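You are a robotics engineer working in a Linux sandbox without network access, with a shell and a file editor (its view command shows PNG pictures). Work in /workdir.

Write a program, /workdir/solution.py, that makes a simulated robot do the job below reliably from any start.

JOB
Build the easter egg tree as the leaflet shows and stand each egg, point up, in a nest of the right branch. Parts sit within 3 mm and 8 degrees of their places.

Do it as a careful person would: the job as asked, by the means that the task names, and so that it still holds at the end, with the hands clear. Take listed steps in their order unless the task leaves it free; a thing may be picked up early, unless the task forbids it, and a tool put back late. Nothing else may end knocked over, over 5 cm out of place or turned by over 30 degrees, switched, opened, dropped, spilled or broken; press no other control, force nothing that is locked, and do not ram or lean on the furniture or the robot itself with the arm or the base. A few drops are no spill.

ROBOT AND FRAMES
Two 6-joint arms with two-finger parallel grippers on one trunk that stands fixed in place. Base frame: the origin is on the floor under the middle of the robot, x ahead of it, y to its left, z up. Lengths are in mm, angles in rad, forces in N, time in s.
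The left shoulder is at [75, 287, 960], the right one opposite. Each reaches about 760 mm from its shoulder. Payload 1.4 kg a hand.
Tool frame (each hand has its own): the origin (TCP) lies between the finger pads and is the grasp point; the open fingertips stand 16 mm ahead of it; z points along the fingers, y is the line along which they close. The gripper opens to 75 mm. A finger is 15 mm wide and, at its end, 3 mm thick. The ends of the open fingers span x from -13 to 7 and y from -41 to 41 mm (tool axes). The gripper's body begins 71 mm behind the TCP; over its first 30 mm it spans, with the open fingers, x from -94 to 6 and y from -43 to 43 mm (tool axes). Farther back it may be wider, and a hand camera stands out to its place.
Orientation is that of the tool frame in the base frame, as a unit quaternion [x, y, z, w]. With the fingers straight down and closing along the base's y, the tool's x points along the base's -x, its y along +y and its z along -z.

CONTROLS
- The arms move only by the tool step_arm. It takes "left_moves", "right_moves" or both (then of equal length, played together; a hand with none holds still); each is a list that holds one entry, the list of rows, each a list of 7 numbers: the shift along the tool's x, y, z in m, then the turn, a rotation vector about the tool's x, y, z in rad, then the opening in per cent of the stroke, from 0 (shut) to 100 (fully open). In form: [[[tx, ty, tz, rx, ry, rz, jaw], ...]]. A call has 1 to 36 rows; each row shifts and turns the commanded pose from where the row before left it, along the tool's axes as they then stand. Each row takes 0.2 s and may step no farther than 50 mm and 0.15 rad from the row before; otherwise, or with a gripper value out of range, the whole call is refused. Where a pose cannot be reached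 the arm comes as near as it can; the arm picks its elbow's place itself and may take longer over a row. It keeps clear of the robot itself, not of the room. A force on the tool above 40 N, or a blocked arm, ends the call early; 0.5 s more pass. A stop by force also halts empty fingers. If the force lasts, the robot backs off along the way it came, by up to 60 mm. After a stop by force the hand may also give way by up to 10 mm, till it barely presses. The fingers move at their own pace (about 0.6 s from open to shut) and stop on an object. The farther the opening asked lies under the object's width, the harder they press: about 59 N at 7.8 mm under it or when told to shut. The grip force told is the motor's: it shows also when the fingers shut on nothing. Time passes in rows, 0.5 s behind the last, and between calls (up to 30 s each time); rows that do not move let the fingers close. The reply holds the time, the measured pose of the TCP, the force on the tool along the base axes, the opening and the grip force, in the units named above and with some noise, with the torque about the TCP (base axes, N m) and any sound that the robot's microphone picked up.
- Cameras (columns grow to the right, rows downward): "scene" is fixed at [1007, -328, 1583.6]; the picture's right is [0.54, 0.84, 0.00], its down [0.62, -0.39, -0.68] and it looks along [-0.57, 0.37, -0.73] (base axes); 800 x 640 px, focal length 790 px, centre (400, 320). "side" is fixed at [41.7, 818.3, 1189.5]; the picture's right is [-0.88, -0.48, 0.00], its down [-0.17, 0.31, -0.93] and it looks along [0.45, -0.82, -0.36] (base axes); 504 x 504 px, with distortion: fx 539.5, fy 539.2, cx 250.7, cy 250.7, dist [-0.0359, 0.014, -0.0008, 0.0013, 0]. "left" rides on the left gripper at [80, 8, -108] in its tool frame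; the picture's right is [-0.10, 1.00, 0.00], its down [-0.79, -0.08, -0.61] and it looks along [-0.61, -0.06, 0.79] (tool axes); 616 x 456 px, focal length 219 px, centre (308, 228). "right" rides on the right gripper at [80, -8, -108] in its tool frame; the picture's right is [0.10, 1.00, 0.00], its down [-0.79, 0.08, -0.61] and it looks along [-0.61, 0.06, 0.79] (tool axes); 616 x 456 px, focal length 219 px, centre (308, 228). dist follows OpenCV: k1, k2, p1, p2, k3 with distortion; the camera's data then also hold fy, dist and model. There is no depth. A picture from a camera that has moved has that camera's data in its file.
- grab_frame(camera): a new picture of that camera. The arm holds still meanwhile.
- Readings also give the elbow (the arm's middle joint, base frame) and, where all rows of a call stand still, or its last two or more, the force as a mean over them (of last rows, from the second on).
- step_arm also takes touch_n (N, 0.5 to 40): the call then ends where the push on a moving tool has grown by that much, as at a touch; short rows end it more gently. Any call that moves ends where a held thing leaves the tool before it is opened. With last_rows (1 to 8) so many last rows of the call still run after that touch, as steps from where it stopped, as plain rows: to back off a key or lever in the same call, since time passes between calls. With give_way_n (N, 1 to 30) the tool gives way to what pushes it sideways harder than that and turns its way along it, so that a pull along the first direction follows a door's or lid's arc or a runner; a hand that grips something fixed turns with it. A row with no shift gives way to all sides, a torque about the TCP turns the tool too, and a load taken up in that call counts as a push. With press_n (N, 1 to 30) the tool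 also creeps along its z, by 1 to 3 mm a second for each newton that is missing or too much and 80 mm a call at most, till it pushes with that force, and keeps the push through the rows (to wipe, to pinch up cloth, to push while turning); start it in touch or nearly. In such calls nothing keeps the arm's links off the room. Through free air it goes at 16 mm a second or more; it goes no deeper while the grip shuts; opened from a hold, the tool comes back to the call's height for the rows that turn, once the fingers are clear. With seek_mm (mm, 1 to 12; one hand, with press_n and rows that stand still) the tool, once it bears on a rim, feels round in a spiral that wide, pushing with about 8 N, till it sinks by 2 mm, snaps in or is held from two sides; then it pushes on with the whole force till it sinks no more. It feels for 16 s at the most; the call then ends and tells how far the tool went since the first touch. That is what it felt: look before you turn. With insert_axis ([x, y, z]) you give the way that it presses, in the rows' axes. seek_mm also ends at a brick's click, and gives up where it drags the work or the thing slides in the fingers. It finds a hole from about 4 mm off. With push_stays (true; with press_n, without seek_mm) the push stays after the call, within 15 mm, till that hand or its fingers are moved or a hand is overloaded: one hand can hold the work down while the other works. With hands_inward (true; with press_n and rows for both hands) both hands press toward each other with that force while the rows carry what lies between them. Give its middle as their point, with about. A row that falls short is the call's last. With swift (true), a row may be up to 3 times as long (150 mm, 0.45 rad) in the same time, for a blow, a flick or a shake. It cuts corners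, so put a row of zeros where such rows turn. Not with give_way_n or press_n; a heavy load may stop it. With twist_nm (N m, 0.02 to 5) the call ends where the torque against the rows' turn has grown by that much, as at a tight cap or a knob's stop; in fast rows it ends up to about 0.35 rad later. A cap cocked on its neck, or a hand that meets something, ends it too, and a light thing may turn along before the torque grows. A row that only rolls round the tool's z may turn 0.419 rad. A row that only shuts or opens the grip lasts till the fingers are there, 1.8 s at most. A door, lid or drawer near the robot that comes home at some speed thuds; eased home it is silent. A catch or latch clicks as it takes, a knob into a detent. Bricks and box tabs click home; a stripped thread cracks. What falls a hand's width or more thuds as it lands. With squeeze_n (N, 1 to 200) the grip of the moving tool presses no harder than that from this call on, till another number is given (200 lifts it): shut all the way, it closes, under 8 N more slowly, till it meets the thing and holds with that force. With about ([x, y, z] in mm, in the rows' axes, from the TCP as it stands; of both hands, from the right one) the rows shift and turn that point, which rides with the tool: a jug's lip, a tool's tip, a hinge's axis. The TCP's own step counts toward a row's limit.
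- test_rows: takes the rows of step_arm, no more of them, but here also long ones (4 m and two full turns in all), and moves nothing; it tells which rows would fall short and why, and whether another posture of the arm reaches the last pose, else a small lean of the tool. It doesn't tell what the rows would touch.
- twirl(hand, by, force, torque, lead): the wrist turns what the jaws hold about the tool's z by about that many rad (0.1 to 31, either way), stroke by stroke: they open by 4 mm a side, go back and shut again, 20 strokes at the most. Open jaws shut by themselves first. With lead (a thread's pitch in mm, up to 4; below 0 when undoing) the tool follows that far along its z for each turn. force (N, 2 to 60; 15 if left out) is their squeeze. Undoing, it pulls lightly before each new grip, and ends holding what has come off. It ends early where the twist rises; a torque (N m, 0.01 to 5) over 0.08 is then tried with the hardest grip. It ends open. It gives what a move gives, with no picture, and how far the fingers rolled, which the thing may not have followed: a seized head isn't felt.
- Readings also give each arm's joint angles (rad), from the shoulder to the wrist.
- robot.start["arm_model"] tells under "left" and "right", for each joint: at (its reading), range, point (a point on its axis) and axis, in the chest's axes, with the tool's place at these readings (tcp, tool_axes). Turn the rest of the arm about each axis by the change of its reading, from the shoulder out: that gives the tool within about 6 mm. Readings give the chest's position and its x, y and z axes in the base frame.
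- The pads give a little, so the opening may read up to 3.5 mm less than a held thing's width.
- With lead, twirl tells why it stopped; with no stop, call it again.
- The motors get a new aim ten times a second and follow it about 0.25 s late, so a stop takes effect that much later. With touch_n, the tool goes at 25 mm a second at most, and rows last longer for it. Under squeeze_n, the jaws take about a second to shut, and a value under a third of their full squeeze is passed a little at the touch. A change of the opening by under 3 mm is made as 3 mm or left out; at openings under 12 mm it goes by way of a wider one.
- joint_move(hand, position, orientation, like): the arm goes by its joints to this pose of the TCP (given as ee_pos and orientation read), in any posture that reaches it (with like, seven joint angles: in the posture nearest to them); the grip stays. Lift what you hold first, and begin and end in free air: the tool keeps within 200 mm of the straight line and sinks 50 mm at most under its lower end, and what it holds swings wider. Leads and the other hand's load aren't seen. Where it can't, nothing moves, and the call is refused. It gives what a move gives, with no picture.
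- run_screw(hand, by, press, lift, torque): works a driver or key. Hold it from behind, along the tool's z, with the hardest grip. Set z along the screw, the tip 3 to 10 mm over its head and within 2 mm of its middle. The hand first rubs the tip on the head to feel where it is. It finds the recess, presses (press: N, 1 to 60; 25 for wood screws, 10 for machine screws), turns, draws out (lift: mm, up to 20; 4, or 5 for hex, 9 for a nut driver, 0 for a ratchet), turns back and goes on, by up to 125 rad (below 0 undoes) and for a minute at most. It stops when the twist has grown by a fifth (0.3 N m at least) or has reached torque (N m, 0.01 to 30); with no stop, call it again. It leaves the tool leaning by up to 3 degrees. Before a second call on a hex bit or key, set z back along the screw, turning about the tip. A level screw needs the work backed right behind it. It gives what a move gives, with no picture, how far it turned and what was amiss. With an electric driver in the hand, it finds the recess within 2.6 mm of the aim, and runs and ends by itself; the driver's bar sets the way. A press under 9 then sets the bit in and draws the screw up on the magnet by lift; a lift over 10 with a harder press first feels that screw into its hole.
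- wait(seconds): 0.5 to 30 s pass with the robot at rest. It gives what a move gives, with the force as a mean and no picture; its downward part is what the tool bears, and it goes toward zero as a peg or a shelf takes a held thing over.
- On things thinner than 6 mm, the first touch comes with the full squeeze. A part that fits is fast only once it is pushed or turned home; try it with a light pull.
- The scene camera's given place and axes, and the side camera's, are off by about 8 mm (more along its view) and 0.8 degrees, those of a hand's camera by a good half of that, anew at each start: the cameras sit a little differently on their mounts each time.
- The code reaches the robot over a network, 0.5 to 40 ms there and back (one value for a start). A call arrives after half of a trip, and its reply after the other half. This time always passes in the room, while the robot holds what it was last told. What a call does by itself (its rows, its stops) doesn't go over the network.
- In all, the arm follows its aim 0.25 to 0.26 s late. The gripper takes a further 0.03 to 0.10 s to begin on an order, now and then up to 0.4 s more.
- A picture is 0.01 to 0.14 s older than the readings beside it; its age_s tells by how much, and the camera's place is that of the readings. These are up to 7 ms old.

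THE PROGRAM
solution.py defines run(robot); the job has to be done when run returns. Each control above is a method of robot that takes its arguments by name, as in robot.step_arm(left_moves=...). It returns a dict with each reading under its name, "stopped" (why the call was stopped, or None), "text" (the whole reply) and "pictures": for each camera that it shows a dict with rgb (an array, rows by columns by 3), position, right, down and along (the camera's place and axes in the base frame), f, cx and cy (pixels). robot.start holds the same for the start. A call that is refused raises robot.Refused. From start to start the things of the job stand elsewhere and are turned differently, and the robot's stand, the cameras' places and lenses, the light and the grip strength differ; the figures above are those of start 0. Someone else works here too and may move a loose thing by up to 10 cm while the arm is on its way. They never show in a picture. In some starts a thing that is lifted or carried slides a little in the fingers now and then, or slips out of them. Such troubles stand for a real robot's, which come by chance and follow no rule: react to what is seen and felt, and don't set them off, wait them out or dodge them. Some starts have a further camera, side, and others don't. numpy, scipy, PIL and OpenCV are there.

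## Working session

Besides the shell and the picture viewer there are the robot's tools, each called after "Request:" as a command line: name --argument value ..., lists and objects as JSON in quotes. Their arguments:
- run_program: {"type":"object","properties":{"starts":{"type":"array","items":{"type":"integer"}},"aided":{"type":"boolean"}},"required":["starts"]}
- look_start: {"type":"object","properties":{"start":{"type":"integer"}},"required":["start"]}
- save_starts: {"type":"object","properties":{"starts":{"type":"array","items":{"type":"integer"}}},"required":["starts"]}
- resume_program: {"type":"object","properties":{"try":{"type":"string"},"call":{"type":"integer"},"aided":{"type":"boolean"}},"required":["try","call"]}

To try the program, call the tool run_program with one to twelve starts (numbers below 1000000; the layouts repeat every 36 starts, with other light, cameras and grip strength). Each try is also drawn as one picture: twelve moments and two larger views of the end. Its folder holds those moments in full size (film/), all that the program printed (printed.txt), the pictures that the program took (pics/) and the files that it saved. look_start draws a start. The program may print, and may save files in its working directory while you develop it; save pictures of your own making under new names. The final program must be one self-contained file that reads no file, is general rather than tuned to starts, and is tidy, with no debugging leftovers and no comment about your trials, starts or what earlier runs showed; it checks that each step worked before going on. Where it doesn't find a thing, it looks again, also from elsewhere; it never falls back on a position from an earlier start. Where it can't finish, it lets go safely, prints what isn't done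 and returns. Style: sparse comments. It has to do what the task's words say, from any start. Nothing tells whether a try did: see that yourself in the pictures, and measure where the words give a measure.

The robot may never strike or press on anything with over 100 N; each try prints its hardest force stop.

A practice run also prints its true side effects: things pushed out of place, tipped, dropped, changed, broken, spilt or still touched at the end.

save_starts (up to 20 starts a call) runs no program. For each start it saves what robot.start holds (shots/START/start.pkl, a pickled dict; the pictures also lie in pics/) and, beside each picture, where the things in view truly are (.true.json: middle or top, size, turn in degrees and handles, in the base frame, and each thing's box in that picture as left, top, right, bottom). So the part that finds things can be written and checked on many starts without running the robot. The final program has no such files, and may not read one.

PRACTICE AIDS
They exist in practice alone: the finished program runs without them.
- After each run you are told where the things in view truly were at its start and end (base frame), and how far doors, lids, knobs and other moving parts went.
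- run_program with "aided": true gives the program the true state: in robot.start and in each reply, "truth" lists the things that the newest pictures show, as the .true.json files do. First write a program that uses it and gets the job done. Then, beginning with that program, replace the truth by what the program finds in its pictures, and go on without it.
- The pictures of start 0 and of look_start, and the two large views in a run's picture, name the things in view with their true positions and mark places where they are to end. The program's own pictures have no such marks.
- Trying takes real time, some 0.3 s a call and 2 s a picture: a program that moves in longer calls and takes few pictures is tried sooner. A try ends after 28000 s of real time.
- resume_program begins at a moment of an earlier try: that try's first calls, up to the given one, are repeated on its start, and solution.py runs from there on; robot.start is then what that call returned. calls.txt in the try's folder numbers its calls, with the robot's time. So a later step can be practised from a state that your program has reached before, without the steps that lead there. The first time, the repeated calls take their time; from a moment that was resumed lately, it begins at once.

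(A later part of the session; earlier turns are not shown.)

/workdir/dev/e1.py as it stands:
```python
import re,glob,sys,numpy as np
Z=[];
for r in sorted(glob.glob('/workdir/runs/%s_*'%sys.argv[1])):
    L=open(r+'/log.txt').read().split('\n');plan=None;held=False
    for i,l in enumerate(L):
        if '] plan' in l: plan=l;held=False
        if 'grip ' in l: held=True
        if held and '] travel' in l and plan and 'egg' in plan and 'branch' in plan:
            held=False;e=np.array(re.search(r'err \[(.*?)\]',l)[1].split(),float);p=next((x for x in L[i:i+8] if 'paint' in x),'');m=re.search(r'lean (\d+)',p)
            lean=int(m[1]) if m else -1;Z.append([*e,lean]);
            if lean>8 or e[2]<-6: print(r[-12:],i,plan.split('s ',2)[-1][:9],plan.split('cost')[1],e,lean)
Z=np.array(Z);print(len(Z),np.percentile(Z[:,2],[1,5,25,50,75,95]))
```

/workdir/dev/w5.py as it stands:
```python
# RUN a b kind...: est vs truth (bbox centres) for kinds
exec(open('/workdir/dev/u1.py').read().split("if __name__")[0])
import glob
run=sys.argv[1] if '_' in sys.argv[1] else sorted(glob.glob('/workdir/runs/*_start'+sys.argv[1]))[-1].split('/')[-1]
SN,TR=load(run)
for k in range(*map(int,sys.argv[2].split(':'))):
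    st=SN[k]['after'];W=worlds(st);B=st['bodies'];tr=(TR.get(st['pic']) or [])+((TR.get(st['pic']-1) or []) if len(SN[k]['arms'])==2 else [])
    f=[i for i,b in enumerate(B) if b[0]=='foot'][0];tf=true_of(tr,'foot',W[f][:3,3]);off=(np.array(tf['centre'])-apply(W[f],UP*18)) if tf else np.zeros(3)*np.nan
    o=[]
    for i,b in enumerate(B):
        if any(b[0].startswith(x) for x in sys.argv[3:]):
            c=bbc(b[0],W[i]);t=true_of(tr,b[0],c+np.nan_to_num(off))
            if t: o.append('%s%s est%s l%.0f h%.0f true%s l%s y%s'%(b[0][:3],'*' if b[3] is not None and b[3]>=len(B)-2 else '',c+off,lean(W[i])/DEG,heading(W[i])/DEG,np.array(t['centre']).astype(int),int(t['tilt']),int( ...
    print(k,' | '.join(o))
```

```bash
cd /workdir; export OMP_NUM_THREADS=1; python3 dev/e1.py '01[6-8]'; grep -n -B28 "does not go down" runs/017_start186/log.txt | grep -v paint | cut -c1-170;  python3 dev/w5.py 221 150:160 red long | cut -c1-260
```

```text
016_start156 644 yellow eg  0.9 right to short branch [497.4 -59.1 914. ] tilt -30 rough 0 [-2.5 -1.  -7.7] 2
016_start167 618 yellow eg  3.2 right to short branch [488.   68.3 909. ] tilt -50 rough 0 [ 1.6  2.5 -7.2] 1
016_start169 532 red egg [  3.1 right to long branch [544.4 -37.5 819.2] tilt -40 rough 0 [-3.3  0.7 -8. ] 2
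016_start169 768 yellow eg  1.4 right to short branch [539.5  17.7 916. ] tilt -40 rough 0 [-2.6 -0.7 -6.5] 3
016_start175 563 blue egg   8.4 right to middle branch [576.5 -45.8 863.6] tilt -60 rough 0 [ 1.1 -1.7 -6.4] 1
016_start175 718 yellow eg  0.5 right to short branch [492.  -99.4 915. ] tilt -20 rough 0 [-1.  -0.8 -6.1] 1
016_start177 605 blue egg   14.1 left to middle branch [581.7 -33.8 863.6] tilt -55 rough 0 [-1.6  0.5 -8.6] 0
016_start178 608 blue egg   3.6 right to middle branch [293.9 159.8 863.8] tilt -50 rough 0 [ 0.2 -3.5 -8.5] 1
017_start182 544 blue egg   1.5 right to middle branch [356.2  55.  866.6] tilt -30 rough 0 [-3.5  0.8 -6.5] 1
017_start182 588 yellow eg  4.7 left to short branch [438.7 116.3 908.4] tilt -50 rough 0 [-1.1  2.3 -8.5] 1
018_start219 452 red egg [  3.1 right to long branch [491.   -5.9 819.8] tilt -30 rough 0 [-2.1 -2.8 -7.1] 2
018_start221 454 red egg [  3.0 right to long branch [ 498.1 -100.4  818.9] tilt 20 rough 0 [-4.9 -4.3 -4.5] 44
018_start229 712 yellow eg  0.7 right to short branch [437.  -41.1 915.7] tilt -20 rough 0 [-3.8  1.5 -6.4] 4
018_start230 676 yellow eg  0.9 right to short branch [547.5 -88.4 914.4] tilt -30 rough 0 [-4.6 -2.4 -9.5] 4
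018_start236 415 red egg [  3.2 right to long branch [540.4  -2.3 820.2] tilt -40 rough 0 [-3.7 -0.6 -7.1] 2
018_start248 521 blue egg   2.2 right to middle branch [356.  163.2 865.6] tilt -40 rough 0 [-1.9 -3.  -6.8] 2
159 [-8.542 -7.1   -4.3   -2.7   -0.8    2.04 ]
843-[626 995s]   hit l err [-2.3 -2.5 -1. ]
844-[627 998s]   grip l (20,) 40.5 15.8
845-[629 998s] look#177 l 0.4mm 0.0deg m0.67 r 0.6mm 0.1deg m0.74 held [-0.3 -0.2  0. ] [ 0.7 -0.2  0. ]  0.7s
846-[630 1000s]   line l err [-0.4 -0.6  2.2] F [ 0.8  2.1 -0.2]
847-[633 1021s] travel 5.1s left err [-0.3  0.3  1.5]
848-[634 1027s] watch 0.8s right True eye-target [-121.4 -177.    78.2]
849-[636 1027s] look#178 l 2.0mm 0.5deg m0.72 r 2.5mm 0.5deg m0.71 held [-0.2  0.6  0. ] [-0.6 -0.1 -0.3] be:133/83 bi:164/57 0.9s
851-[636 1027s] search 0.0s missing [] 
852-[637 1031s]   line l err [-2.2  1.5 -5.5] F [-7.1  0.  -3. ]
853-[639 1031s] look#179 l 0.5mm 0.1deg m0.61 r 0.2mm 0.0deg m0.72 held [0.  0.1 0.1] [ 0.1 -0.  -0. ] be:94/80 0.8s
855-[640 1036s]   hit l err [-1.9  0.6 -0.5]
856-[641 1038s]   hit l err [ 0.3  1.4 -1.3]
857-[642 1040s]   hit l err [-0.3  1.3  4.4]
858-[643 1042s]   hit l err [-0.5 -0.2 -0.6]
859-[645 1042s] look#180 l 1.3mm 0.1deg m0.58 r 0.3mm 0.1deg m0.74 held [0.1 0.  0.2] [-0.1  0.1 -0. ] be:77/83 0.9s
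861-[646 1046s]   hit l err [ 1.5 -0.6 -0.3]
862-[647 1048s]   hit l err [ 3.9  0.  -7.5]
863-[648 1051s]   hit l err [ 4.8  0.1 -6.7]
864-[650 1051s]   tipping middle branch [-0.1 -5.7 -0.3]
865-[650 1051s] look#181 l 2.0mm 0.4deg m0.59 r 0.3mm 0.0deg m0.73 held [-0.4 -0.1 -0.1] [ 0.  -0.2 -0. ] be:82/89 2.1s
867-[651 1057s]   hit l err [ 2.7 -0.5 12.7]
868-[652 1058s]   hit l err [-1.4  0.2  1.5]
869-[653 1060s]   hit l err [ -2.2   0.4 -14.9]
870-[654 1062s]   line l err [-0.9 -2.5  3.2] F [-10.1   0.2  -0.7]
871:[654 1062s] >> the blue egg does not go down into the nest
150 red est[483.4 120.4 851.1] l2 h-10 true[485 119 848] l2 y-133 | lon est[492.5  11.4 823.8] l2 h96 true[492  11 821] l1 y-85 | red* est[502.3 -98.6 849.3] l1 h106 true[501 -98 844] l1 y-93
151 red est[484.3 121.4 849.8] l1 h-11 true[485 119 848] l2 y-133 | lon est[492.5  11.8 823.6] l1 h95 true[493  11 820] l0 y-86 | red* est[502.1 -98.5 869.8] l2 h105 true[501 -98 864] l1 y-93
152 red est[484.1 121.6 848.8] l1 h-11 true[485 119 848] l2 y-133 | lon est[492.4  11.9 823.7] l1 h95 true[493  11 820] l0 y-86 | red* est[499.  -99.5 863.1] l1 h110 true[497 -99 857] l1 y-88
153 red est[484.  121.5 848.6] l1 h-11 true[485 119 848] l2 y-133 | lon est[492.5  11.7 823.7] l1 h95 true[493  11 820] l0 y-86 | red* est[500.3 -99.3 852.7] l1 h110 true[499 -99 847] l1 y-88
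154 red est[483.5 120.4 850.7] l2 h-11 true[485 119 848] l2 y-133 | lon est[492.4  11.2 823.9] l2 h95 true[492  11 820] l1 y-86 | red* est[502.2 -99.4 849.9] l0 h110 true[501 -98 844] l0 y-88
155 red est[483.5 120.3 851. ] l2 h-11 true[485 119 848] l2 y-133 | lon est[492.4  11.2 823.8] l2 h95 true[493  11 820] l1 y-85 | red* est[503.1 -99.9 849.5] l1 h110 true[501 -99 843] l1 y-88
156 red est[483.3 120.5 851.3] l2 h-10 true[485 119 848] l2 y-133 | lon est[492.4  11.4 824.1] l2 h95 true[493  11 821] l1 y-85 | red* est[503.3 -99.6 849.7] l1 h110 true[502 -99 843] l1 y-88
157 red est[483.4 120.5 851.5] l2 h-10 true[486 119 848] l2 y-133 | lon est[492.3  11.4 824. ] l2 h96 true[493  11 821] l1 y-85 | red* est[503.2 -99.5 849.7] l0 h110 true[502 -99 843] l0 y-88
158 red est[483.4 120.6 851.5] l2 h-10 true[486 119 848] l2 y-133 | lon est[492.5  11.6 823.9] l2 h96 true[493  11 821] l1 y-85 | red* est[503.4 -99.2 849.9] l1 h110 true[502 -98 843] l0 y-88
159 red est[483.5 120.4 851.6] l2 h-10 true[486 119 848] l2 y-133 | lon est[492.5  11.4 824. ] l2 h96 true[493  11 821] l1 y-85 | red* est[504.4 -98.7 849.7] l0 h110 true[503 -98 843] l0 y-88
```

```bash
cd /workdir; ls; ls src* -d; wc -l src/*.py; diff -r src src_v8 && echo same
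```

```text
__pycache__
build.sh
dev
pics
runs
shots
solution.py
src
src_v1
src_v2
src_v3
src_v4
src_v5
src_v6
src_v7
src_v8
start0
src
src_v1
src_v2
src_v3
src_v4
src_v5
src_v6
src_v7
src_v8
    84 src/a_geom.py
   200 src/b_shapes.py
   588 src/c_vision.py
   264 src/d_arm.py
   186 src/e_plan.py
   870 src/f_job.py
  2192 total
same
```

```bash
cd /workdir; cat src/f_job.py
```

```text
# ---------------------------------------------------------------- the job

STACK = ['trunk piece', 'long branch', 'trunk piece', 'middle branch', 'trunk piece', 'short branch', 'bird']
PARTS = ['foot', *REACH, *EGGS, *EGGS, 'trunk piece', 'trunk piece', 'trunk piece', 'bird']
SYMMETRY = {'trunk piece': 4, 'bird': 1, **dict.fromkeys(REACH, 2)}
HOVER, SLACK, ROUGH, ASKEW = 32, 10, 8, 4.5


def middle(part):
    return apply(part.T, skin(part.kind)[0].mean(0))


class Site:
    """Where a part is to sit: a pose on a base, which the part enters from `depth` above, in any of `ways` turns."""

    def __init__(self, base, local, depth, ways, supports):
        self.base, self.local, self.depth, self.ways, self.supports = base, local, depth, ways, supports
        self.lift, self.play = (depth + 14, 1.5) if base.kind in REACH else (max(depth + 22, 38), 0.8)

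    def level(self, way=0, up=0):
        return self.base.levelled() @ self.local @ upright(UP * up, way * 2 * np.pi / self.ways)

    def at(self, way=0, up=0):
        """The part's pose: plumb, but where the site is while the tree leans."""
        return shifted(self.level(way, up), ((self.base.T - self.base.levelled()) @ self.local)[:3, 3])

    def offset(self, part):
        return inv(self.base.T @ self.local) @ part.T

    def near(self, part):
        centre = skin(part.kind)[0].mean(0)
        return np.linalg.norm(apply(self.offset(part), centre) - centre) < 22

    def holds(self, part, lenience=1.0):
        """A part is straight once it is down on its peg; an egg either stands on its flat end or lies well over."""
        off = self.offset(part)
        return (np.linalg.norm(apply(off, UP * 20) - UP * 20) < 5 * lenience and lean(off) < 11 * DEG
                and abs(wrap(heading(off), 2 * np.pi / self.ways)) < 7 * DEG * lenience)

    def seat(self, part):
        """Take a part to sit as its peg or its nest allows."""
        off = self.offset(part)
        T = self.base.T @ self.local @ upright((*np.clip(off[:2, 3] * 0.7, -self.play, self.play), 0), heading(off))
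        part.put(T, (0.5, 0.5, 0.15, 0.2, 0.2, 1.5), self.supports[-1])
        self.place = part.local[:3, 3]


class Job:
    def __init__(self, robot):
        self.robot, self.arms = robot, [Arm(robot, 'left'), Arm(robot, 'right')]
        self.arms[0].mate, self.arms[1].mate = self.arms[::-1]
        self.board = Thing('board', upright((450, 0, BOARD_LEVEL)), (0.1, 0.1, 0.01, 0.001, 0.001, 0.01))
        self.furnish()
        self.overseer = Body(camera(robot.start['pictures']['scene']), (10, 10, 10, 1, 1, 1))
        self.parts, self.tree, self.sites, self.rings, self.leads, self.views, self.seen = [], [], {}, [], [], [], {}
        self.steadier = self.latest = None

    def furnish(self):
        """The table, the leaflet's stand behind the board, the robot's own platform and the layer that loose parts lie in."""
        self.table = fixture(box((-230, 600), (-900, 900), (-60, -12)), self.board)
        self.apron = fixture(box((-185, 185), (-410, 410), (-14, -12)), self.board, 'table')
        self.leaflet = fixture(slab([(195, -12), (330, 255), (600, 255), (600, -12)], 450), self.board)
        self.platform = fixture(box((-300, 188), (-418, 418), (808, 884)), None)
        self.layer = fixture(box((-230, 200), (-550, 550), (0, 58)), self.board)

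    @property
    def things(self):
        return [self.board, self.apron, self.platform] + self.parts + [thing for arm in self.arms for thing in (arm.hand, arm.forearm)]

    @property
    def free_arms(self):
        return [arm for arm in self.arms if arm is not self.steadier]

    @property
    def stack(self):
        """The parts that are threaded on the foot's peg and on each other, from the bottom up."""
        return [part for part in self.tree[2:] if part.kind not in EGGS]

    def holder(self):
        return next((arm for arm in self.arms if arm.held), None)

    def loose(self, kind):
        return [part for part in self.parts if part.kind == kind and part not in self.tree]

    def missing(self):
        return list((Counter(PARTS) - Counter(part.kind for part in self.parts)).elements())

    def forget(self, part):
        """Give up a part's place as known; it is the first where the part will be sought."""
        self.parts.remove(part)
        self.tree = [other for other in self.tree if other is not part]
        self.leads.append(part)
        part.put(part.T if part.parent in self.tree else shifted(part.T, UP * (BOARD_LEVEL + 20 - middle(part)[2])), np.ones(6))
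        for arm in self.arms:
            arm.held = None if arm.held is part else arm.held

    # Looking

    def sight(self, arms, unsteady):
        """Take pictures and keep those whose camera can be fitted to the steady things. Returns their arms."""
        steady = [self.board, self.apron] + [part for part in self.parts if part not in unsteady + [arm.held for arm in self.arms]]
        self.views, self.seen = [], {}
        for arm, view in [(arm, arm.snap()) for arm in arms]:
            arm.tone = view.balance(self.things, arm.tone)
            if view.locate(self.things, steady) > -0.25:
                arm.allow()
                self.views.append(view)
            else:
                arm.predict()
        return [arm for arm in arms if arm.eye in [view.eye for view in self.views]]

    def settle(self):
        """With every branch in balance and no hand on it, the tree stands straight."""
        if not self.steadier and all(len(self.nests([kind], self.tree)) == len(self.nests([kind], self.parts)) != 1 for kind in REACH):
            for part in self.stack:
                part.straighten(0.25)

    def look(self, arms):
        """Fit the cameras, the hands and the parts to new pictures. Returns the share of each outline that is borne out."""
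        tipping = self.stack if len(self.stack) == len(STACK) else []
        arms = self.sight(arms, riders(self.parts, tipping[0]) if tipping else [])
        if not arms:
            return Counter()
        for part in self.parts:
            tips, turns = 0.8 * (part in tipping), 0.3 * (part.kind not in EGGS and part not in self.tree[:2])
            part.loosen((0.2, 0.2, 0, tips, tips, turns))
            if part in self.tree[2:]:
                site = self.sites[part]
                part.tether(site.place, (0.6 * site.play, 0.6 * site.play, 0.2 + 0.6 * tips))
        self.settle()
        self.board.loosen((0.3, 0.3, 0, 0, 0, 0.03))
        wanted = [self.board] + self.parts + [arm.hand for arm in arms]
        self.seen = refine(self.views, self.things, [arm.eye for arm in arms] + wanted, (7, 4, 2.5, 1.5), wanted)
        for branch in tipping[1::2]:
            if self.seen[branch][0] > 40 and self.seen[branch][1] < 0.6:
                fit_tipping(self.views, self.things, branch)
                self.seen = refine(self.views, self.things, riders(self.parts, tipping[0]), (4, 2.5, 1.5), self.parts)
        for arm in arms:
            arm.learn()
        return Counter({thing: share for thing, (_, share) in self.seen.items()})

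    def spots(self):
        """Points on the board and on the table round it where a part may rest."""
        cells = np.mgrid[-200:201:4, -560:561:4].reshape(2, -1).T
        spots = apply(self.board.T, np.c_[cells, np.where((abs(cells) < (150, 370)).all(1), 0, -12)])
        return spots[spots[:, 0] > 205]

    def seats(self, kind):
        """The sites on the tree where a lost part of this kind may have come to rest."""
        due, site = self.next_step() if self.tree else (None, None)
        return self.nests(REACH, self.parts) if kind in EGGS else [site] * (kind == due)

    def footing(self, part):
        return apply(inv(self.board.T), part.T[:3, 3]) * (1, 1, 0)

    def ringed(self, egg):
        return any(np.linalg.norm(ring - self.footing(egg)) < 20 for ring in self.rings)

    def add(self, part):
        for site in self.seats(part.kind):
            if site.near(part):
                part.put(part.T, (2, 2, 2, 5, 5, 10), site.supports[-1])
        self.parts.append(part)
        if part.kind in EGGS and lean(part.T) < 0.5 and len(self.stack) < len(STACK) and not self.ringed(part):
            self.rings.append(self.footing(part))
        if part.kind == 'foot':
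            part.put(upright(part.T[:3, 3], heading(self.board.T)), (3, 3, 0.1, 0.1, 0.1, 0.1))
            self.tree = [part, Thing('peg', part.T, (0.3, 0.3, 0.1, 0.1, 0.1, 1.5), part)]
            self.parts.append(self.tree[1])
        refine(self.views, self.things, [view.eye for view in self.views] + self.parts, (5, 3, 1.5))
        if part.kind == 'trunk piece':
            fit_spin(self.views, self.things, part)

    def search(self, trust=0.85):
        """Seek the missing parts in the newest pictures, the plainest first. What is seen but not trusted becomes a lead."""
        while self.views and self.missing():
            fits = [find(self.views, self.things, kind, self.spots(), [site.at() for site in self.seats(kind)])
                    for kind in dict.fromkeys(self.missing())]
            fits, count = sorted(filter(None, fits), key=lambda fit: -fit.trust), len(self.parts)
            for fit in fits:
                if fit.trust > max(trust, fits[0].trust - 0.3) and Room(self.parts[count:]).gap(part_balls(fit.thing.kind, fit.T)) > -6:
                    self.add(fit.thing)
            if len(self.parts) == count:
                self.leads += [fit.thing for fit in fits if all(np.linalg.norm(middle(lead) - middle(fit.thing)) > 30 for lead in self.leads)]
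                break
        self.leads = [lead for lead in self.leads if lead.kind in self.missing()]

    def review(self, trust=0.85):
        """Give up the parts that the newest pictures do not bear out, and seek them there."""
        fixed = self.tree[:2] + self.stack[:len(STACK) - 1] + [arm.held for arm in self.arms] + self.tree[-1:] * bool(self.steadier)
        for part, (count, share) in self.seen.items():
            if part in self.parts and part not in fixed:
                if part.kind in EGGS and part.parent and count > 25 and share < 0.7:
                    share = self.check_egg(part)
                blurred = count > 35 and share < (0.3 if part.kind == 'bird' else 0.4) and not part.parent
                if blurred or share < 0.6 and likeness(self.views, self.things, part).wrong > 0.4:
                    self.forget(part)
        self.search(trust)

    def check_egg(self, egg):
        """See whether an egg stands upright; one that has toppled counts as loose. Returns the share borne out."""
        if egg.parent:
            seats = [site.base.T @ site.local for site in self.nests([egg.parent.kind], [])]
            share = fit_tilt(self.views, self.things, egg, min(seats, key=lambda T: np.linalg.norm((T - egg.T)[:3, 3]))).share
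        else:
            share = fit_lying(self.views, self.things, egg).share
        self.seen[egg] = self.seen[egg][0], share
        if egg in self.tree and self.sites[egg].holds(egg):
            self.sites[egg].seat(egg)
        elif egg in self.tree:
            self.tree.remove(egg)
        return share

    def overlook(self):
        """A picture of the whole table, with its camera fitted to the things."""
        view = View(self.robot.grab_frame(camera='scene')['pictures']['scene'], self.overseer)
        self.overseer.loosen((10, 10, 10, 1, 1, 1))
        tone = view.balance(self.things)
        view.locate(self.things, [self.board, self.apron] + self.parts)
        view.balance(self.things, tone)
        self.views, self.seen = [view], {}

    def anchor(self, arm, view):
        """Fit a camera, and its hand, while only the board is known: pixels of neither board nor table do not count."""
        arm.eye.loosen((15, 15, 0, 0, 0, 2))
        arm.tone = view.balance(self.things)
        view.verdict *= view.odds.argmax(0) < 2
        view.locate(self.things, [self.board, self.apron], np.inf, (0, 1, 2, 0.3) * 4)
        arm.tone = view.balance(self.things, arm.tone)
        refine([view], self.things, [arm.hand], (16, 10, 5, 2), [arm.hand])

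    def survey(self):
        self.board.local = find_board(View(self.robot.start['pictures']['scene'], self.overseer), BOARD_LEVEL)
        for arm in self.arms:
            arm.follow([arm.home])
        self.views = [arm.snap() for arm in self.arms]
        told = np.array([arm.eye.T[:3, 3] for arm in self.arms])
        for arm, view in zip(self.arms, self.views):
            self.anchor(arm, view)
        # Lay the scene where both cameras are nearest to their readings.
        seen = np.array([arm.eye.T[:3, 3] for arm in self.arms])
        yaw = np.angle(complex(*(told[0] - told[1])[:2]) / complex(*(seen[0] - seen[1])[:2]))
        shift = upright(told.mean(0) * (1, 1, 0), yaw) @ pose(-seen.mean(0) * (1, 1, 0))
        for body in [self.board, self.overseer] + [arm.eye for arm in self.arms]:
            body.local = shift @ body.local
        self.search()
        for arm in self.arms:
            arm.eye.loosen((2, 2, 2, 0.3, 0.3, 0.3))
            arm.learn()
        for body in [self.board] + self.parts:
            body.loosen((1.5, 1.5, 0, 0, 0, 0) * np.array(body.parent is None))
        for y in (225, -250):
            self.examine(apply(self.board.T, (0, y, 20)), lambda ray: abs(ray[1]) + 0.2)

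    def examine(self, target, worth, trust=0.85):
        """Look at a place from near by, with the arm on its side if it can, and seek the missing parts there."""
        for arm in sorted(self.free_arms, key=lambda arm: np.linalg.norm(arm.foot[:3, 3] - target)):
            if self.watch(arm, target, worth):
                self.look([arm])
                return self.review(trust)

    def study(self, egg):
        """Look at an egg that is not upright with both cameras: to one, its blunt end may pass for its point."""
        arms = [arm for arm in self.free_arms if self.watch(arm, middle(egg), lambda ray: 1.1 - abs(ray @ egg.T[:3, 2]))]
        egg.loosen((2, 2, 0, 0, 0, 5))
        self.look(arms)
        if self.views:
            self.check_egg(egg)
        self.review()

    def seek(self, kinds):
        """Follow the leads, and look at one place after another until no part of these kinds is missing."""
        tour, followed = list(product((0, 1), [(0, -280), (0, 0), (0, 280), (-120, -120), (-120, 120), (0, -440), (0, 440)])), []
        overlooked = False
        while tour:
            repeats = [sum(np.linalg.norm(middle(lead) - place) < 40 for place in followed) for lead in self.leads]
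            if min(repeats, default=3) < 3:
                lead = self.leads.pop(np.argmin(repeats))
                across = lead.T[:3, 1] if lead.kind == 'bird' else turn(2, min(repeats) * 2.1) @ (0.3, 0, -1)
                followed.append(middle(lead))
                self.examine(middle(lead), lambda ray: abs(ray @ across) ** 2, 0.8 - 0.13 * min(repeats))
            elif set(kinds) & set(self.missing()):
                if len(tour) % 4 == 2 and not overlooked:
< truncated lines 286-556 >
..., shifted(tip(), -7 * UP)), 5)
                if self.entry_miss(arm, tip())[1] < -3:
                    self.track(arms, 1)
                    if self.entry_miss(arm, tip())[1] < -2:
                        arm.held.local = arm.held.local @ upright((0, 0, 0), -yaw * DEG * (arm.held.kind == 'trunk piece'))
                        return
            arm.line(self.tool_for(arm, shifted(tip(), 10 * UP)))
            self.track(arms, 1)
        raise Mishap(f'the {arm.held.kind} does not go on to the peg')

    def lower(self, arms, site, way):
        """Take the held part down its peg or to the board."""
        arm = arms[0]
        for extra in (0.5, -0.5, -2):
            arm.line(self.tool_for(arm, site.level(way, extra)), 8)
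            self.track(arms, 0.7)
            if (arm.held.T - site.at(way))[2, 3] < (4.5 if site.base is self.board and arm.held.kind not in EGGS else 2):
                return

    def nestle(self, arms, site, way):
        """Bring the held egg to the middle of the nest's floor, with the branch level. A nest that sinks is touched already."""
        arm, egg, spare = arms[0], arms[0].held, 0

        def raised():
            return (site.at(way) - site.level(way))[2, 3]

        def aim(goal, tries):
            for _ in range(tries):
                arm.hit(self.tool_for(arm, goal), UP * 8)
                if (abs(egg.T - goal)[:3, 3] < (1, 1, 1.8)).all():
                    break

        arm.line(self.tool_for(arm, site.at(way, site.depth)))
        self.track(arms, 0.3)
        aim(site.at(way, 5), 3)
        for attempt in range(8):
            goal = site.level(way, spare) if raised() > 2 or raised() < -2.5 else site.at(way, spare)
            aim(goal, 3)
            if np.linalg.norm((egg.T - goal)[:3, 3]) > 12:
                break
            self.track(arms, 0.5)
            off = (egg.T - site.at(way))[:3, 3]
            if raised() < -3.5 - 0.5 * attempt:
                spare = np.clip(off[2] - 0.5, 0, 3)
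            elif np.linalg.norm(off[:2]) < 1.3 + 0.2 * attempt and off[2] < 1.5 + 0.2 * attempt + spare:
                return
        raise Mishap(f'the {egg.kind} does not go down into the nest')

    def easiest_way(self, arm, part, site, hold, width):
        rate = self.rater(part, site.supports)
        return min((rate(arm, site.at(way) @ hold, round(width + SLACK), site.lift, 1), way) for way in range(site.ways))

    def way_into(self, arm, site):
        cost, way = self.easiest_way(arm, arm.held, site, inv(arm.held.T) @ arm.hand.T, arm.opening)
        return way if np.isfinite(cost) else None

    def bring(self, arm, site):
        """Carry the held part to above the site, with the other arm's camera looking across. Returns the turn and the arms."""
        arms = [arm]
        for _ in range(3):
            way = self.way_into(arm, site)
            if way is None:
                raise Mishap(f'the {arm.held.kind} is held awkwardly')
            tool = self.tool_for(arm, site.at(way))
            self.travel(arm, shifted(tool, UP * site.lift))
            if site.base is not self.board and len(arms) == 1:
                arms += self.helpers(arm, tool, site.at(way, site.depth)[:3, 3])
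            self.track(arms, 1.5)
            if arm.held.kind == 'trunk piece' and self.views:
                fit_spin(self.views, self.things, arm.held)
            self.search()
            if any(site.near(part) for part in self.parts if part.kind in EGGS and part is not arm.held):
                raise Mishap('an egg is in the way')
            slid = twist(inv(tool) @ self.tool_for(arm, site.at(way)))
            if np.linalg.norm(slid[:3]) < 8 and np.linalg.norm(slid[3:]) < 8 * DEG:
                break
        return way, arms

    def put(self, arm, site):
        """Seat the held part in the site, let go and see how it sits."""
        part, (way, arms) = arm.held, self.bring(arm, site)
        try:
            if site.base.kind in PEGS:
                self.enter(arms, site, way)
            (self.nestle if site.depth and part.kind in EGGS else self.lower)(arms, site, way)
        except Mishap:
            arm.rise(site.lift)
            raise
        if self.wants_steadying(site):
            self.steadier, arm.held = arm, None
            return part.put(part.T, (1, 1, 1, 2, 2, 3), site.base)
        arm.open(arm.opening + SLACK)
        goal, held, arm.held = site.at(way), part.T, None
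        free = bool(site.depth) or lean(goal) > 0.8
        part.put(pose(np.r_[held[:2, 3], goal[2, 3]], (held if part.kind in EGGS else goal)[:3, :3]),
                 (1, 1, 1, 2, 2, 3) if free else (2, 2, 0.1, 0.1, 0.1, 5), site.supports[-1] if site.supports else None)
        arm.rise(site.lift)
        if site.base.kind in REACH:
            self.relieve()
        share = self.look(arms)[part]
        if self.views and part.kind in EGGS:
            self.check_egg(part)
        elif self.views and free and share < 0.5:
            self.seen[part] = self.seen[part][0], fit_widely(self.views, self.things, part, np.eye(3), (4, 4, 8, 8, 8, 5)).share
        self.review()

    def wants_steadying(self, site):
        """One egg alone tips one of the longer branches so far that it may topple; it is held until the other is in."""
        if site.base.kind not in ('long branch', 'middle branch'):
            return False
        return any(not np.allclose(nest.local, site.local) for nest in self.nests([site.base.kind], self.parts))

    def relieve(self):
        """Let go of the egg that is held in its nest, if there is one."""
        arm = self.steadier
        if arm:
            arm.open(arm.opening + SLACK)
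            self.steadier = None
            arm.rise(26)
            self.look([arm])

    def shed(self, arm):
        """The last resort: open the hand just above a free place, in whatever posture gets there."""
        hand, room = self.load(arm), Room([part for part in self.parts if part is not arm.held])
        for stand, tilt, swing in product(self.stands(arm.held, False, arm.held.T[:3, 3]), (-20, -50), range(0, 360, 45)):
            R = downward(swing * DEG, tilt * DEG)
            T = pose(stand.at()[:3, 3] + UP * (4 + (hand[:, 3] - hand[:, :3] @ R[2]).max()), R)
            q = arm.joints(T)
            if not stand.depth and strain(q) < 2 and room.gap(arm.balls(q, hand)) > 20:
                self.travel(arm, T)
                arm.open(STROKE)
                self.forget(arm.held)
                return arm.rise(50)
        raise Mishap(f'there is no place to put the {arm.held.kind} down')

    def set_down(self, arm):
        """Put the held part on the board: upright if the hold allows it, else as it comes."""
        here = arm.held.T[:3, 3]
        for stand in self.stands(arm.held, False, here) + self.stands(arm.held, True, here):
            if self.way_into(arm, stand) is not None:
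                return self.put(arm, stand)
        self.shed(arm)

    def retry(self, arm, site, failures):
        """Go on with a part that is still in the hand after so many failures."""
        if failures > 3:
            return self.shed(arm)
        self.track([arm], 1.5)
        if failures == 1 and self.way_into(arm, site) is not None:
            return self.put(arm, site)
        self.set_down(arm)

    def choose(self, parts, site):
        """A part and its next move. The arm far from the eggs takes the first of a pair, so that the other is free to fetch."""
        def best(arms):
            for part in parts:
                move = self.plan(part, site, arms)
                if move.cost < 25 or move.cost < np.inf and len(arms) == 2:
                    return part, move

        choice = best([self.far_arm(parts)]) if self.wants_steadying(site) else best(self.free_arms) if self.steadier else None
        if not choice:
            self.relieve()
        return choice or best(self.arms)

    def far_arm(self, parts):
        return max(self.arms, key=lambda arm: sum(np.linalg.norm((part.T - arm.foot)[:3, 3]) for part in parts))

    def advance(self, kind, site, attempt):
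        """Make one move toward having a part of this kind in the site."""
        if attempt > 4:
            self.relieve()
        if kind == 'bird' and attempt == 0:
            for bird in self.loose(kind):
                self.forget(bird)
        self.seek([] if self.loose(kind) else [kind])
        self.settle()
        for egg in self.loose(kind) if kind in EGGS else ():
            if lean(egg.T) > 9 * DEG and egg in self.parts:
                self.study(egg)
        parts = [part for part in self.loose(kind) if site.near(part)] or self.loose(kind)
        if not parts:
            raise Mishap(f'the {kind} is not to be found')
        if site.holds(parts[0], 1 + 0.1 * attempt):
            return
        # A part on its way goes first, then what is near the foot: the branches will hang over it.
        parts.sort(key=lambda part: np.linalg.norm((part.T - self.tree[0].T)[:2, 3]) * (part is not self.latest))
        choice = self.choose(parts, site)
        if not choice:
            self.forget(parts[0])
            raise Mishap(f'no hold takes the {kind} to its place')
        self.latest, move = choice
        self.pick(self.latest, move, site, (0.4 if kind == 'bird' else 0.55) - 0.03 * attempt)
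        self.put(move.arm, move.site)

    def fill(self, kind, site):
        failures = 0
        for attempt in range(16):
            failures = failures + 1 if self.holder() else 0
            try:
                self.retry(self.holder(), site, failures) if failures else self.advance(kind, site, attempt)
            except Mishap as trouble:
                print(trouble)
            arm = self.holder()
            if arm and arm.opening < 8:
                self.forget(arm.held)
            for part in self.loose(kind):
                if not self.holder() and site.holds(part, 1 + 0.1 * attempt):
                    site.seat(part)
                    self.tree.append(part)
                    self.sites[part] = site
                    return
        raise Mishap(f'the {kind} is not in its place')

    def next_step(self):
        """The kind of part that the leaflet asks for next and its site, or no kind when all are there."""
        under = self.tree[:2] + self.stack
        if len(self.stack) < len(STACK):
            kind, owner = STACK[len(self.stack)], [part for part in under if part.kind in PEGS][-1]
            seat = PEGS[owner.kind][0] + BAR_TOP * (under[-1] is not owner)
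            square = heading(inv(owner.T) @ self.board.T)
            yaw = square - wrap(square, np.pi / 2) + np.clip(wrap(square, np.pi / 2), -2.5 * DEG, 2.5 * DEG)
            yaw += np.pi / 2 * (kind in ('long branch', 'short branch'))
            return kind, Site(owner, upright(UP * seat, yaw), PEGS[owner.kind][1] - seat, SYMMETRY[kind], under[-2:])
        for kind, branch in EGGS.items():
            sites, fetcher = self.nests([branch], self.tree), self.far_arm(self.loose(kind)).mate
            if sites:
                return kind, max(sites, key=lambda site: np.linalg.norm((site.at() - fetcher.foot)[:3, 3]))
        return None, None

    def askew(self, part):
        return wrap(heading(inv(self.board.T) @ part.T), np.pi / 2)

    def square(self, branch):
        """Turn a branch back in line with the board: an open finger nudges one of its nests, a little at a time."""
        rate, reach, opening = self.rater(branch, []), REACH[branch.kind], 60
        beyond = branch.T @ upright((0, 0, 0), -self.askew(branch) - np.sign(self.askew(branch)) * 10 / reach)
        holds = [grasp for family in grasps(branch.kind, branch.T, 2) for grasp in family if grasp.rough]
        cost, arm, grasp = min(((rate(arm, branch.T @ grasp.T, opening, HOVER) + strain(arm.joints(beyond @ grasp.T, 0, SPARE)) / 4, arm, grasp)
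                                for arm, grasp in product(self.arms, holds)), key=lambda option: option[0])
        if cost > 30:
            raise Mishap(f'no finger gets at the {branch.kind}')
        arm.jaw, play = opening, (opening - grasp.width) / 2 / abs(grasp.T[1, 1]) / reach
        self.travel(arm, shifted(branch.T @ grasp.T, UP * HOVER))
        for height in (HOVER, 12, 0):
            arm.line(shifted(branch.T @ grasp.T, UP * height))
            self.look([arm])
        try:
            for _ in range(9):
                was = self.askew(branch)
                nudge = -np.clip(was, -4 / reach, 4 / reach)
                arm.line(branch.T @ upright((0, 0, 0), nudge + np.sign(nudge) * play) @ grasp.T, 6)
                branch.local = branch.local @ upright((0, 0, 0), nudge / 2)
                for part in self.stack:
                    part.loosen((0, 0, 0, 0, 0, 3 if part is branch else 1))
                self.look([arm])
                if self.askew(branch) * np.sign(was) < 1.5 * DEG:
                    break
                play += ((self.askew(branch) - was) / nudge < 0.3) / reach
        finally:
            arm.line(branch.T @ grasp.T)
            arm.rise(HOVER)
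        self.look([arm])

    def inspect(self):
        """Look the tree over from both sides; an egg or the bird that does not sit right counts as loose again."""
        self.relieve()
        arms = [arm for arm in self.arms if self.watch(arm, self.tree[0].T[:3, 3] + UP * 130, lambda ray: abs(ray[1]))]
        eggs = [part for part in self.tree if part.kind in EGGS]
        self.look(arms)
        for egg in eggs:
            if self.views and self.seen[egg][0] > 25:
                self.check_egg(egg)
        self.review()

    def build(self):
        self.survey()
        self.seek(PARTS)
        if not self.tree:
            raise Mishap('the foot is not to be found')
        squared = []
        for _ in range(28):
            if not self.next_step()[0]:
                self.inspect()
            crooked = [part for part in self.stack[1::2] if abs(self.askew(part)) > ASKEW * DEG and squared.count(part) < 2]
            if self.next_step()[0]:
                self.fill(*self.next_step())
            elif crooked:
                squared.append(crooked[0])
                try:
                    self.square(crooked[0])
                except Mishap as trouble:
                    print(trouble)
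            else:
                return
        raise Mishap('not all parts stay in their places')

    def withdraw(self):
        for arm in self.arms:
            try:
                self.relieve()
                if arm.held:
                    self.set_down(arm)
                arm.follow(self.way(arm, arm.park))
            except Mishap as trouble:
                print(trouble)


def run(robot):
    job = Job(robot)
    try:
        job.build()
    except Mishap as trouble:
        print(f'Not done: {trouble}. Not on the tree:', ', '.join((Counter(PARTS) - Counter(part.kind for part in job.tree)).elements()))
    job.withdraw()
```

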